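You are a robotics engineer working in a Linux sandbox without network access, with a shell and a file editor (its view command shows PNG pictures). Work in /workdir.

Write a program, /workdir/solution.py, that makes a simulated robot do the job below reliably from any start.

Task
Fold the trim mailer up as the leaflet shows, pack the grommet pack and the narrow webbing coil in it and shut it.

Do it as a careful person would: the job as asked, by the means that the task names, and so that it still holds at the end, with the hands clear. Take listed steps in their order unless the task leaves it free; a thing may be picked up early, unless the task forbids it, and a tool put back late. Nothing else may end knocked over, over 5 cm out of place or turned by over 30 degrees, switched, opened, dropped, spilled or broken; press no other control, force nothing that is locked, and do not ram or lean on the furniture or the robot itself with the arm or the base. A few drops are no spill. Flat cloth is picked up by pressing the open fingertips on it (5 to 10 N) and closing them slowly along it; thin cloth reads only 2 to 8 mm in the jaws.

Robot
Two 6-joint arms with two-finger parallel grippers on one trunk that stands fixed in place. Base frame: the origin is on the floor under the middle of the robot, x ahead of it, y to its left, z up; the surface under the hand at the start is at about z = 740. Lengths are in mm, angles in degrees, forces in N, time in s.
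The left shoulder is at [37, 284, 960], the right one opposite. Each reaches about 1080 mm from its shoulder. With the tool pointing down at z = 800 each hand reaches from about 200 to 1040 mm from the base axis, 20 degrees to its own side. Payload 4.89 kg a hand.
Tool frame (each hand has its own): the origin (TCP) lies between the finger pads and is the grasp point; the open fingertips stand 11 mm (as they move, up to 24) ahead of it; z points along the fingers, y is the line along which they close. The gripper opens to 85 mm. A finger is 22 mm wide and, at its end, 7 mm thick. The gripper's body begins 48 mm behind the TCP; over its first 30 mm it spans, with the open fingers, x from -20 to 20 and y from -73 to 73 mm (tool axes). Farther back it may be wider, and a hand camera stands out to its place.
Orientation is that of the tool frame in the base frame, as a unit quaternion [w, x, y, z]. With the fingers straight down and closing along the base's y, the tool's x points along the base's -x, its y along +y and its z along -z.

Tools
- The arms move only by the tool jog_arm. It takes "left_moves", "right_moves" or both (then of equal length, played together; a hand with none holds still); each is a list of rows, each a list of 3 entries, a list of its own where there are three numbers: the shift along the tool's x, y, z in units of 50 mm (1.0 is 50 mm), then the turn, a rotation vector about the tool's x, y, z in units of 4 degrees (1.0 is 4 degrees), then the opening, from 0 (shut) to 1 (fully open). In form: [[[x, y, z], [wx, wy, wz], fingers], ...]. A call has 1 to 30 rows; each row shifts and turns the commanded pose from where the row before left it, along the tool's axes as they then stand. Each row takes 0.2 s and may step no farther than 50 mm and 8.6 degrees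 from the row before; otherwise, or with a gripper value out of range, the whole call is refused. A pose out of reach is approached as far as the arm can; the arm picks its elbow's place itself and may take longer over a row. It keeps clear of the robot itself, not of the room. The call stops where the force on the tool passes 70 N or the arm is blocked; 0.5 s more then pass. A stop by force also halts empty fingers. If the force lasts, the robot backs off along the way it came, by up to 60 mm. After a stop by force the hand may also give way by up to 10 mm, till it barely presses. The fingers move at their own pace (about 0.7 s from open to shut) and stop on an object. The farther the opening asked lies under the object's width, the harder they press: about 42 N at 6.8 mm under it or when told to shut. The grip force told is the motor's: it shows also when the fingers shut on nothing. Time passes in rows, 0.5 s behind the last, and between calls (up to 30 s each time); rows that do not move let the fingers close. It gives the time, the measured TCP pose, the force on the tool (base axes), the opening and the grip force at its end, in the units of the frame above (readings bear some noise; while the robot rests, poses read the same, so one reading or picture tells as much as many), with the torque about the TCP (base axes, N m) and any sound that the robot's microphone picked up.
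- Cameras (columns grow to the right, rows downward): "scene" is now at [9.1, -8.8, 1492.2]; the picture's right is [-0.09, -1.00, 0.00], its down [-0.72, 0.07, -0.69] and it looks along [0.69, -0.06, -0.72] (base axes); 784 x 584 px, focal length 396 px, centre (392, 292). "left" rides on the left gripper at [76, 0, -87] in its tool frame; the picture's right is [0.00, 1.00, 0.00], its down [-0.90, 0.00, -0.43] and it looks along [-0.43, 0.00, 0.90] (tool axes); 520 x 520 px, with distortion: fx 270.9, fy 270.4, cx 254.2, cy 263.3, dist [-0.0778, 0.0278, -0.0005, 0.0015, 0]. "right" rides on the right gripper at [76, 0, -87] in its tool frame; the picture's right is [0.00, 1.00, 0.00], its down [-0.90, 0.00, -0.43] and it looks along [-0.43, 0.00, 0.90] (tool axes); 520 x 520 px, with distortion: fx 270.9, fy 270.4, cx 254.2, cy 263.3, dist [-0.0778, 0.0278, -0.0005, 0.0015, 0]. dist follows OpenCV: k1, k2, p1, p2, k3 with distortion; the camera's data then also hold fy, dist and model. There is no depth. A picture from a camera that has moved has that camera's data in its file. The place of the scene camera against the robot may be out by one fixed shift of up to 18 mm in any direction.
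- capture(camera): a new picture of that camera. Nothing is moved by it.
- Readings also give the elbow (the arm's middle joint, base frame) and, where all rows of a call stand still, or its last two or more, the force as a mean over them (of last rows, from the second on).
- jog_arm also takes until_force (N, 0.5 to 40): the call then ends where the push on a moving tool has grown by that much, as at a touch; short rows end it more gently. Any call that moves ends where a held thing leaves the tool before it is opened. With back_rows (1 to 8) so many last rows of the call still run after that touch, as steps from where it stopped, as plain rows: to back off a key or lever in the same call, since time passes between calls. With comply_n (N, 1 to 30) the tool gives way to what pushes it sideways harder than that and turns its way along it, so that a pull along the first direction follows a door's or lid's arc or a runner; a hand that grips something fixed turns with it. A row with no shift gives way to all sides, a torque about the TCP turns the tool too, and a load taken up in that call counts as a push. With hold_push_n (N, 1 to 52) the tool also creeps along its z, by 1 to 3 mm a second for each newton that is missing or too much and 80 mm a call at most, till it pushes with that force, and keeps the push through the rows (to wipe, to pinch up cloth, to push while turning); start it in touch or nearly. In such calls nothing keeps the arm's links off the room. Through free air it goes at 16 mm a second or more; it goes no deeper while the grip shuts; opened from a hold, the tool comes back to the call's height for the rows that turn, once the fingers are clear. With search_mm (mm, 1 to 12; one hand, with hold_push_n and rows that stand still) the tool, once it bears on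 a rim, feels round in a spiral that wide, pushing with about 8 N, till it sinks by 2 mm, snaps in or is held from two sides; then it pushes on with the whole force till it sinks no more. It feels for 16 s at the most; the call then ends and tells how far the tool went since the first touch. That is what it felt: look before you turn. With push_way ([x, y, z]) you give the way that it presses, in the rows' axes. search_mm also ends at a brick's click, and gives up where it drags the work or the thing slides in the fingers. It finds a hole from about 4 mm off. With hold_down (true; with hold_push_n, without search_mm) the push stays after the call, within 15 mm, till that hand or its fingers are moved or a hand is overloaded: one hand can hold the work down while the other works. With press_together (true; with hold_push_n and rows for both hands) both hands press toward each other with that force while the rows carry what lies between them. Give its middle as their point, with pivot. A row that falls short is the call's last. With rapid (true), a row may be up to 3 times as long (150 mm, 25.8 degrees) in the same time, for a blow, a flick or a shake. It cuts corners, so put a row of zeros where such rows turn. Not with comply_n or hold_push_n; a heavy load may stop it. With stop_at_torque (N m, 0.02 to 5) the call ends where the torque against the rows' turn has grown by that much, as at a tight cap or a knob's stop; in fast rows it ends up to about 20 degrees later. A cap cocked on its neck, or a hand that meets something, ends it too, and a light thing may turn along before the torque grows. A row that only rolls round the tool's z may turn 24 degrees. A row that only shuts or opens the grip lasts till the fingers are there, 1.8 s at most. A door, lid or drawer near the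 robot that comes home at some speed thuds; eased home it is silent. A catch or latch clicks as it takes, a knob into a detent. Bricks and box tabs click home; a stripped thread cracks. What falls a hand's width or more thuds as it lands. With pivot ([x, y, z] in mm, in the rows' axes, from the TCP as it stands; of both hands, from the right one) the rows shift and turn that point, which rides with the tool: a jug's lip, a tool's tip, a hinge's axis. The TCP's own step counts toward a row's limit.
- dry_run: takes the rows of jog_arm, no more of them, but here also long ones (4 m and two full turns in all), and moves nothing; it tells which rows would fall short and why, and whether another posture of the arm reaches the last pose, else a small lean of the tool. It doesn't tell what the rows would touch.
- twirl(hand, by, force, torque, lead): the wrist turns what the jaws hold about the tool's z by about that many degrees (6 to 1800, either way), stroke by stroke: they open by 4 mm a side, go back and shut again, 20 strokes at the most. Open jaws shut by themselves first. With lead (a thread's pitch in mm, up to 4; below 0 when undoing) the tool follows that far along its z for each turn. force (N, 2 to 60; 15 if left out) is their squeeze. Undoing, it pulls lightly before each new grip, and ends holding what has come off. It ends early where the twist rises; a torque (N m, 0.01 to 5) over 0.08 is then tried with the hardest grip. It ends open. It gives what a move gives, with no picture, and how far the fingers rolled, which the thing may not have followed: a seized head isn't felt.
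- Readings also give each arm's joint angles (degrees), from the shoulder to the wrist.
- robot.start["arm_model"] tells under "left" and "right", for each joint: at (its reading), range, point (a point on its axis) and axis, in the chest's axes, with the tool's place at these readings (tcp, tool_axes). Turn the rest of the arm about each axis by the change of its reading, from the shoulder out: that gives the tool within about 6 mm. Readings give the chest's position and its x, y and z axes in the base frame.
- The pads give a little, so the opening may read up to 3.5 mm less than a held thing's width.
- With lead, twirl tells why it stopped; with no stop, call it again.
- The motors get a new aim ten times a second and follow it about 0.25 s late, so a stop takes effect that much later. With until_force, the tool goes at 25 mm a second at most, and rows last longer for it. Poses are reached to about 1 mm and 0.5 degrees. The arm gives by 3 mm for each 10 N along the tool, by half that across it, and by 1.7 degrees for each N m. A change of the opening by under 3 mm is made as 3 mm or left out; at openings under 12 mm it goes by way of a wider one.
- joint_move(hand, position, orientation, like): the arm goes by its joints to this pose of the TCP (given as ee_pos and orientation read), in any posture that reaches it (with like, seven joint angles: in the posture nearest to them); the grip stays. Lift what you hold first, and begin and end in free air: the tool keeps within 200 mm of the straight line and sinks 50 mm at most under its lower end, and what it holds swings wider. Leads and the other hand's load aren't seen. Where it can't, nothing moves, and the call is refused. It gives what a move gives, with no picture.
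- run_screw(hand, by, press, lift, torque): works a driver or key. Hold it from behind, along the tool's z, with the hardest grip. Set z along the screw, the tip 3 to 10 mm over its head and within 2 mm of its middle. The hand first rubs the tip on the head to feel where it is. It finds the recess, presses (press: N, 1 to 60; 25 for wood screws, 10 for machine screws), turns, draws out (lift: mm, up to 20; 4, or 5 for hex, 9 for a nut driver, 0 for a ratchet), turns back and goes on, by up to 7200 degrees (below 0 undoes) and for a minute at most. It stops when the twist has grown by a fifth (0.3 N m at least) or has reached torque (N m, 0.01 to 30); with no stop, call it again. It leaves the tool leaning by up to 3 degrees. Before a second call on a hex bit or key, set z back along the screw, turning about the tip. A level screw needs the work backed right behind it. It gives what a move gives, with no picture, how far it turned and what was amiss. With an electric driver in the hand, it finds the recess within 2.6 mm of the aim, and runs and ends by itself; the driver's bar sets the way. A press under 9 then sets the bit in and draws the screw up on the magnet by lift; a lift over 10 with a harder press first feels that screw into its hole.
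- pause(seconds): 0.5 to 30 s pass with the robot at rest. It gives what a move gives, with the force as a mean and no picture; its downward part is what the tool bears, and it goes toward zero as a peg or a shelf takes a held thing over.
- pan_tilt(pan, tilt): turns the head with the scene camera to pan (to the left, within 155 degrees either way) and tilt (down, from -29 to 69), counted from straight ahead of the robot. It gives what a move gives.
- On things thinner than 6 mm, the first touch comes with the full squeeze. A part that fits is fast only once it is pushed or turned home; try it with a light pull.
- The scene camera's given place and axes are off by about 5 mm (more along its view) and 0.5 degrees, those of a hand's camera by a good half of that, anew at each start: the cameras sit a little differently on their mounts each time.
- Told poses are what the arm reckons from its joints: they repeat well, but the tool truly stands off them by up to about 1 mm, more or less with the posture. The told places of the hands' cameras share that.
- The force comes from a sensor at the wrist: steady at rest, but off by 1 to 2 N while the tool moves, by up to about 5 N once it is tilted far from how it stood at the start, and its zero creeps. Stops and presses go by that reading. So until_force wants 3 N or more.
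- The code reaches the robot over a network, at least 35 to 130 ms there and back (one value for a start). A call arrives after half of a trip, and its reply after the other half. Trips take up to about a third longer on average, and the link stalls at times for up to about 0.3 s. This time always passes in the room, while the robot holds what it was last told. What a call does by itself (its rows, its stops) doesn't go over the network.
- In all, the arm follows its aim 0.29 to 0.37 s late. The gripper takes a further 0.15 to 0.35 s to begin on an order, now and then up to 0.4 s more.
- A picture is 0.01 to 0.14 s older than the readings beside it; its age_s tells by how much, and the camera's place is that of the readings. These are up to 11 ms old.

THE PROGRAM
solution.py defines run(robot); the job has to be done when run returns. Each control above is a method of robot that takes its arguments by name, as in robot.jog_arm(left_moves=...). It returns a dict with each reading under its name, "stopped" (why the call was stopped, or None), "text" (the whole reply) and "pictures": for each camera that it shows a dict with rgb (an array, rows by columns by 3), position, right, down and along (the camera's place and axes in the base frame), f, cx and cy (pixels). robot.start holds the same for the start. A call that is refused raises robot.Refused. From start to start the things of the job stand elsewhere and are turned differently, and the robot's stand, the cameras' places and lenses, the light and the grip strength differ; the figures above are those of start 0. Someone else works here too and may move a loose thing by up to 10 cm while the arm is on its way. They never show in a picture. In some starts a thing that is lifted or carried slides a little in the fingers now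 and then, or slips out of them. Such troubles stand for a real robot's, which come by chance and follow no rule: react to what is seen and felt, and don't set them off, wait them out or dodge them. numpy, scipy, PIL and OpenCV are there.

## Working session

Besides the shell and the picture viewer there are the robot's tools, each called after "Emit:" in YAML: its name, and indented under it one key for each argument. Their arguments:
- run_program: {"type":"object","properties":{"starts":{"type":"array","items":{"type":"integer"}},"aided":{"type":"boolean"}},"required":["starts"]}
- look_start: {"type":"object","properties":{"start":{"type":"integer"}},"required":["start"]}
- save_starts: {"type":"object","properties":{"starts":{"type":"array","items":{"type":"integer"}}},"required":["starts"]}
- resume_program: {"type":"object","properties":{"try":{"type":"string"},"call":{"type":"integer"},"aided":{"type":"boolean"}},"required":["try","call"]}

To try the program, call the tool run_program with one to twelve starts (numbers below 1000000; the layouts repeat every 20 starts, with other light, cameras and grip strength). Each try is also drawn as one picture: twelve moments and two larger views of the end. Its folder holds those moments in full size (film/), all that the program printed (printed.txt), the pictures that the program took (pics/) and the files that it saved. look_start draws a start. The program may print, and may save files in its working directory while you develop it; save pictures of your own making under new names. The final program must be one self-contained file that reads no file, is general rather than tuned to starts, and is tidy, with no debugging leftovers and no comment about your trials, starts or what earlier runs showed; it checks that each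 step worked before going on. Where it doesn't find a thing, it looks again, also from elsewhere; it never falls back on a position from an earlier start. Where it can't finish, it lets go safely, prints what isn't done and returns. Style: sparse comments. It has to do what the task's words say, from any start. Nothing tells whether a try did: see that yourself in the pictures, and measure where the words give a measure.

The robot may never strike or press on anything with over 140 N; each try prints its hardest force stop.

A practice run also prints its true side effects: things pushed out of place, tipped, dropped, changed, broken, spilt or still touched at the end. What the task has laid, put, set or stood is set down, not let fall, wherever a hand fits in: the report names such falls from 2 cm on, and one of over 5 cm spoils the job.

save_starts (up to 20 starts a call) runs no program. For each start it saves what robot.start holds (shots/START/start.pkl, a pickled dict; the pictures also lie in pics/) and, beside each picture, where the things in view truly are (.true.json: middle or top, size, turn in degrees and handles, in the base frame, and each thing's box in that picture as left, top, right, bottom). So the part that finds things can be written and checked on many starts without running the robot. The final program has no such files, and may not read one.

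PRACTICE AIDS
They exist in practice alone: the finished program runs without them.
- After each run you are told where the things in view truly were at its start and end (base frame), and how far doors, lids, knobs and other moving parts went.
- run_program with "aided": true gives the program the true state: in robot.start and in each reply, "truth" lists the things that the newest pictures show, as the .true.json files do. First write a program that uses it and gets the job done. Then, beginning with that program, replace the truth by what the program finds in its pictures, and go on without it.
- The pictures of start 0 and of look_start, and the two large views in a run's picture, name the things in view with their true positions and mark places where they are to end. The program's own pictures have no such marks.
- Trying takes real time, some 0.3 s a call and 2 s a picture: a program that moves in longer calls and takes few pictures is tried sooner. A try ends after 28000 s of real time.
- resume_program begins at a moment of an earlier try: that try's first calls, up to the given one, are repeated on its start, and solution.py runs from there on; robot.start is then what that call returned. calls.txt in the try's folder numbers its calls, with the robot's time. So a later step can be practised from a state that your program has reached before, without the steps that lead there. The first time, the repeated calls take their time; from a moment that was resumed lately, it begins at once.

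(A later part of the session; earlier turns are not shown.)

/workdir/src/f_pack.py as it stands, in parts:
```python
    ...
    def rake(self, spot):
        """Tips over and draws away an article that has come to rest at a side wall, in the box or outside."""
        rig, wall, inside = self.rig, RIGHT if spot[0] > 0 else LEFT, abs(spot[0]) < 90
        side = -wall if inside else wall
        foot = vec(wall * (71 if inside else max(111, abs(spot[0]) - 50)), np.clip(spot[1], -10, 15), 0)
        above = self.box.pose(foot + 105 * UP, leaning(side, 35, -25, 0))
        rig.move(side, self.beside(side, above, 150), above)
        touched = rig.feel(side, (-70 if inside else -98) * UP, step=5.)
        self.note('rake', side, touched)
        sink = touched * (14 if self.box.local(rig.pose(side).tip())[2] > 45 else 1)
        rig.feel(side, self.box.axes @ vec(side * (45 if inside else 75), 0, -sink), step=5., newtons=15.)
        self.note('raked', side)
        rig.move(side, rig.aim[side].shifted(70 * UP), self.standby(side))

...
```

```bash
cd /workdir && sed -i 's/\[2\] > 45 else 1)/[2] > 45 else 2)/' src/f_pack.py && cat src/e_fold.py && dev/final.sh && cp solution.py dev/cand_080.py && rm -rf /tmp/src_080 && cp -r src /tmp/src_080
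```

```text
    # ------------------------------------------------------------ creasing

    def on_floor(self, u, v, rot):
        return self.box.pose((u, v, CARD + standoff(rot, UP)), rot)

    def hover(self, side, pose):
        """Takes a hand over the mailer and makes sure that the mailer was not moved meanwhile."""
        self.unpin()
        self.rig.move(side, pose)
        self.note('hover', None, round(self.misfit([self.rig.look(-side)]), 1))
        if self.misfit([self.rig.look(-side)]) > 25:
            raise Failure('the mailer is no longer where it was seen')

    def pin(self, side, pose, newtons=32.):
        """Presses the mailer to the bench and keeps it so while the other hand works."""
        rig = self.rig
        self.touch_down(side, pose)
        self.holder = side
        rig.bear(side, -newtons * UP, slack=4., tries=2)
        rig.play({side: [rig.aim[side]] * 3}, hold_push_n=newtons + float(np.clip(rig.zero[side][2], -6, 6)),
                 hold_down=True, push_way=(-UP @ rig.aim[side].rot).tolist())
        self.note('held', side, rig.zero[side])
        if rig.force(side)[2] < newtons / 2:
            raise Failure('the mailer could not be held down')

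    def hold(self, side, pose, newtons=32., over=110.):
        self.hover(side, pose.shifted(over * UP))
        self.pin(side, pose, newtons)

    def hold_floor(self, side):
        if self.holder != side:
            self.hold(side, self.on_floor(side * 4, 11, leaning(side, 26, -40, 42)))

    def let_go(self, side, rise):
        rig = self.rig
        rig.push(side, rig.aim[side]._replace(tcp=rig.pose(side).tcp + 3 * UP), step=5.)
        rig.move(side, rig.aim[side].shifted(rise * UP), self.standby(side))

    def unpin(self, rise=110.):
        if self.holder:
            side, self.holder = self.holder, None
            self.let_go(side, rise)

    def at_face(self, panel, spot, angles, rot, gap=0., finger=0, press=0.):
        """The pose whose fingertip touches the outer face of a panel at this spot."""
        point, turn = spot_on(panel, spot, {**self.angles, **angles})
        normal = -turn[:, 2]
        return self.box.pose(point + normal * (CARD / 2 + standoff(rot, normal, finger) - press), rot, gap, finger)

    def low_hold(self, u=10., v=-34.):
        """The fingers laid low from the front, so that the lid can swing over them."""
        return self.on_floor(u, v, attitude((0, -1), 62))

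    def lift_back(self):
        """Tips the blank over the bench's edge to get under a wing, and swings the back wall over by it."""
        rig, rot = self.rig, leaning(RIGHT, 64, 15, -75)
        if not self.lined_up():
            self.line_up()

        def pose(angle):
            slope = rot[:, 2] @ vec(0, sind(angle), -cosd(angle))
            return self.at_face(('wing', RIGHT), (111, 184), {'back': angle}, rot, press=-max(18 * slope, 0))
        brim, aside = self.low_hold(-25, -101), self.box.axes @ vec(45, 0, 0)
        self.hover(LEFT, brim.shifted(60 * UP))
        rig.travel({LEFT: [brim.shifted(5 * UP)], RIGHT: [pose(20).shifted(aside + z * UP) for z in (70, 0)]})
        rig.push(LEFT, brim.shifted((.28 * self.depth(-25, -107) - 1) * UP), step=2.)
        self.note('tipped', LEFT)
        rig.push(RIGHT, pose(20))
        rig.push(LEFT, brim.shifted(4 * UP), step=3.)
        rig.move(LEFT, brim.shifted(25 * UP), self.low_hold().shifted(25 * UP))
        self.note('released', RIGHT)
        self.pin(LEFT, self.low_hold().shifted(4 * UP))
        rig.push(RIGHT, *map(pose, sweep(20, 138, 7)), step=25.)
        self.note('swung', RIGHT)
        rig.push(RIGHT, *map(pose, sweep(138, 56, 9)), step=25.)
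        rig.move(RIGHT, rig.aim[RIGHT].backed(60))

    def behind_back(self, side, angle, height):
        return self.at_face('back', (side * 72, WALL_V + height), {'back': angle}, leaning(side, 62, 30, 0))

    def crease_back(self):
        """Card springs back by nearly half, so the wall is held bent far over for a while."""
        rig = self.rig
        if not self.holder:
            self.hold(LEFT, self.low_hold(), over=60.)

        def pose(angle):
            return self.behind_back(RIGHT, angle, 46)
        rig.move(RIGHT, pose(46).backed(80), pose(46))
        self.note('behind', RIGHT)
        rig.push(RIGHT, *map(pose, [*sweep(46, 136, 8), *sweep(136, 147, 4)]), step=25.)
        rig.wait(SETTLE)
        self.note('waited', RIGHT)
        rig.push(RIGHT, *map(pose, sweep(147, 70, 10)), step=25.)
        rig.move(RIGHT, rig.aim[RIGHT].backed(100), self.standby(RIGHT))
        self.unpin(60.)

    def at_front_edge(self, angle, clearance=0.):
        """The pose whose outer pad lies behind the front wall, reaching well past its free edge."""
        point, turn = spot_on('front', (35, -113), {'front': angle})
        rot, outward, inner = attitude((0, -1), 35, (1, 0)), -turn[:, 1], turn[:, 2]
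        tip = point + (clearance - np.interp(angle, (45, 70), (1., 0))) * outward - inner * CARD / 2
        tip = tip + 14 * (rot[:, 2] if rot[:, 2] @ inner < 0 else -outward)
        return self.box.pose(tip, rot, 40., -np.sign(rot[1, 1]))

    def raise_front(self):
        """Carries the overhanging front wall round its crease on the face of one pad."""
        if self.depth(35, -113) > -20:
            return self.draw_nearer()
        rig, pose, angle = self.rig, self.at_front_edge, max(self.angles.get('front', 0.) - 15, -4)
        self.hold(LEFT, self.on_floor(-45, 13, leaning(LEFT, 15, -30, 0)))
        way_in = (30, -20, 70), (0, -5, 15), (0, 0, 0)
        rig.move(RIGHT, *[pose(angle, 9).shifted(self.box.axes @ way) for way in way_in])
        rig.push(RIGHT, *map(pose, [angle, *sweep(angle, 136, 6), *sweep(136, 146, 5)]), step=25.)
        rig.wait(SETTLE)
        self.note('waited')
        rig.push(RIGHT, *map(pose, sweep(146, 70, 8)), step=25.)
        rig.move(RIGHT, rig.aim[RIGHT].shifted(self.box.axes @ vec(0, -25, 45)))

    def fold_ear(self, side, wall):
        """Sweeps an ear round with the shut fingertips, far enough for it to stay square."""
        rig, ear, rear = self.rig, (wall + ' ear', side), wall == 'back'
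        outward = vec(0, 1 if rear else -1, 0)

        def pose(angle):
            rot = leaning(side, 49, np.interp(angle, (0, 90), (10, -20))) if rear else leaning(side, 21)
            return self.at_face(ear, (side * 129, outward[1] * (WALL_V + 12)), {ear: angle}, rot)
        self.hold_floor(-side)
        start = pose(0).shifted(self.box.axes @ outward * 28)
        rig.move(side, start.backed(80), start)
        rig.push(side, *map(pose, sweep(0, 160, 15)), step=20.)
        rig.wait(3)
        self.note('ear', side)
        rig.push(side, *map(pose, sweep(160, 70, 20)), step=25.)
        rig.move(side, rig.aim[side].shifted(self.box.axes @ vec(side * 40 * rear, -15 * rear, 60)), self.standby(side))

    def square_walls(self, side):
        """Pushes the front and back walls upright again; the work on the ears leaves them leaning out."""
        rig = self.rig

        def front(angle):
            return self.at_face('front', (side * 55, -WALL_V - 42), {'front': angle}, attitude((side * .5, -1), 30))

        def back(angle):
            return self.behind_back(side, angle, 42)
        self.hold_floor(-side)
        behind = back(62).backed(80)
        for pose, way in ((front, [front(58).shifted(70 * UP)]),
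                          (back, [behind.shifted(self.box.axes @ vec(side * 40, -20, 30)), behind])):
            rig.move(side, *way, pose(60))
            rig.push(side, *map(pose, sweep(60, 94, 9)), step=20.)
            rig.wait(2)
            rig.push(side, *map(pose, sweep(94, 60, 17)), step=25.)
            rig.move(side, *way[::-1], self.standby(side))

    def at_brink(self):
        return all(self.depth(side * 133, -WALL_V) < -13 for side in SIDES)

    def draw_to_edge(self, side):
        """Slides the mailer by the foot of its front wall till the side flaps overhang the bench."""
        rig, rot = self.rig, leaning(side, 15, 60, 0)
        slant = self.depth(100) - self.depth(-100)
        foot = vec(np.clip(slant, -20, 20), CARD / 2 - WALL_V + standoff(rot, vec(0, 1, 0)), 6 + standoff(rot, UP))
        way = vec(0, max(35 - abs(slant) / 2, 26) - self.depth(), 0)

        def pose(*shift):
            return self.box.pose(foot + shift, rot)
        self.unpin()
        rig.move(side, pose(0, 25, 110), pose(0, 25, 25), pose(0, 6, 0))
        rig.push(side, pose(*way), step=9.)
        self.box = Frame(self.box.point(way), self.box.yaw)
        rig.move(side, pose(0, 20, 10), pose(0, 20, 110), self.standby(side))

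    def raise_side(self, side):
        """Lifts a side wall by its overhanging front edge and brings the open jaws in behind it."""
        rig, rot, wall = self.rig, leaning(side, 50, -57, 33), ('outer', side)

        def pose(angle):
            slope = rot[:, 2] @ vec(-side * sind(angle), 0, cosd(angle))
            return self.at_face(wall, (side * 133, angle / 9 - 56), {wall: angle}, rot, press=min(11 * slope, 0))
        rig.move(side, *[pose(-8).shifted(self.box.axes @ way) for way in ((0, -40, 50), (0, -25, 0), (0, 0, 0))])
        rig.push(side, *map(pose, sweep(-8, 92, 8)), step=20.)
        self.note('side 92', side)
        rig.push(side, *map(pose, sweep(92, 35, 8)), step=20.)
        start = self.rolling(side, 40, 0).shifted(self.box.axes @ vec(side * 28, 0, 0))
        rig.move(side, rig.aim[side].shifted(self.box.axes @ vec(side * 10, -35, -5)),
                 start.shifted(self.box.axes @ vec(side * 15, -90, 0)), start)
        rig.push(side, *[self.rolling(side, a, 0) for a in sweep(40, 90, 10)], step=25.)
        rig.push(side, *[self.rolling(side, 90, a) for a in sweep(0, 100, 8)], step=20.)

    def regain_side(self, side):
        """Stands up a side wall that has sprung back half rolled."""
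        rot = leaning(side, 45)

        def pose(u, z):
            return self.box.pose((side * u, -5, z), rot, 58., side * np.sign(rot[0, 1]))
        self.rig.move(side, pose(190, 70), pose(170, 30))
        self.rig.push(side, pose(OUTER_U + 5, 34), self.rolling(side, 90, 100), step=15.)

    def rolling(self, side, outer, bend):
        """The inner finger on the inner wall, bent over this far, and the outer one backing the outer wall."""
        top = min(.8 * bend, 94.)
        angles = {('outer', side): outer, ('top', side): top, ('inner', side): bend - top}
        lean = np.interp(bend, (100, 155), (35, 0))
        rot = leaning(side, lean)
        finger = -side * np.sign(rot[0, 1])
        tip = self.box.local(self.at_face(('inner', side), (side * 195, -5), angles, rot, 56., finger).tip(finger))
        gap = 56. if bend < 80 else (OUTER_U + CARD / 2 - side * tip[0]) / cosd(lean)
        return self.box.pose(tip, rot, gap, finger)

    def astride(self, side, lean, gap, out=0.):
        """The jaws over a rolled side wall, the outer pad against it."""
        rot = leaning(side, lean)
        return self.box.pose((side * (OUTER_U + CARD / 2 + out), -5, 24), rot, gap, side * np.sign(rot[0, 1]))

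    def pinch_side(self, side, gap):
        """Squeezes the roll flat; rocking it outward eases the tabs over the floor."""
        rig = self.rig

        def pinch(lean, width, out):
            rig.push(side, self.astride(side, lean, width, out)._replace(gap=gap))
        rig.push(side, self.astride(side, 0, 26), self.astride(side, -3, 23, 1.2))
        pinch(-3, 21, 1.2)
        for lean in (1, 4, 7, 10):
            if rig.width(side) > 12:
                pinch(lean, rig.width(side), lean / 3)
                self.note('rock', side, lean, rig.width(side))
        pinch(0, min(rig.width(side), 10), 0)
        self.note('flat', side, rig.width(side), rig.read(side, 'gripper_force'))
        return 6 < rig.width(side) < 11

    def latch_side(self, side):
        """Slides the pinch down, harder each time, till it drags the tabs into their slots with a click."""
        rig, clicks = self.rig, self.rig.clicks
        for gap in PINCHES:
            if self.pinch_side(side, gap):
                start = rig.pose(side).tcp[2]
                while (start - rig.pose(side).tcp[2] < (4 if rig.clicks > clicks else 11)
                       and start - rig.aim[side].tcp[2] < 30 and rig.force(side)[2] < 55):
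                    rig.push(side, rig.aim[side].shifted(-3 * UP), step=2.)
                    self.note('slide', side, rig.width(side), rig.clicks)
                rig.push(side, rig.aim[side]._replace(tcp=rig.pose(side).tcp - 3 * UP))
                self.note('eased', side)
                if rig.clicks > clicks:
                    self.latched.add(side)
                    break
        rig.grip(side, 24)
        self.note('opened', side)
        rig.move(side, rig.aim[side].shifted(54 * UP))

    def seat_side(self, side):
        """A press on top drives the tabs home; they must have clicked, and the wall must bear it."""
        rig, top = self.rig, self.box.pose((side * 88, -5, 63), leaning(side, 0))
        clicks = rig.clicks
        self.touch_down(side, top, top.shifted(10 * UP))
        self.note('top', side)
        firm = rig.bear(side, -30 * UP, tries=4) > 18 and self.box.local(rig.pose(side).tip())[2] > RIM_Z - 6
        self.note('seated', side, rig.clicks)
        latched = firm and (side in self.latched or rig.clicks > clicks)
        self.let_go(side, 20. if latched else 70.)
        if not latched:
            self.latched.discard(side)
            raise Failure(f'the {SIDES[side]} wall did not latch')
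        self.seated.add(side)

    def fold_side(self, side):
        rig, begun = self.rig, self.angles.get(('top', side), 0.) > 20
        if not (begun or self.at_brink()):
            return self.draw_to_edge(side)
        self.hold_floor(-side)
        if side not in self.latched:
            self.regain_side(side) if begun else self.raise_side(side)
            self.note('roll 100', side)
            rig.push(side, *[self.rolling(side, 90, a) for a in sweep(100, 150, 4)], step=20.)
            self.note('roll 150', side)
            self.latch_side(side)
        self.seat_side(side)
        self.unpin()
        self.angles.update(front=88., back=88.)

    def is_seated(self, side):
        """Whether a side wall was pressed home and now looks rolled rather than sprung open."""
        rolled_up, sprung = ({**self.angles, ('outer', side): outer, ('top', side): top, ('inner', side): inner}
                             for outer, top, inner in ((90., 90., 90.), (48., 43., 72.)))
        self.note('rolled/sprung', None, *[round(self.misfit([self.views[side]], angles=a), 1) for a in (rolled_up, sprung)])
        if self.misfit([self.views[side]], angles=rolled_up) > self.misfit([self.views[side]], angles=sprung):
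            self.latched.discard(side)
            self.seated.discard(side)
        if side in self.seated:
            self.angles = rolled_up
        return side in self.seated

    def slide_back(self, side):
        """Takes the box by a side wall and sets it well onto the bench."""
        rig, grip = self.rig, self.box.pose((side * 90, -5, 35), leaning(side, 0), 10.)._replace(gap=30.)
        rig.move(side, grip.shifted(45 * UP), grip)
        if not 6 < rig.grip(side, 0) < 13:
            raise Failure('the side wall was not gripped')
        way = self.bench.axes @ vec(0, 95 - self.depth(), 0)
        rig.push(side, rig.aim[side].shifted(way), step=15.)
        self.box = Frame(self.box.origin + way, self.box.yaw)
        rig.grip(side, 30)
        rig.move(side, rig.aim[side].shifted(50 * UP), self.standby(side))
unused: []
sample {'self'}
rest_pose {'self'}
reach_for {'self'}
1467 lines; longest 120
```

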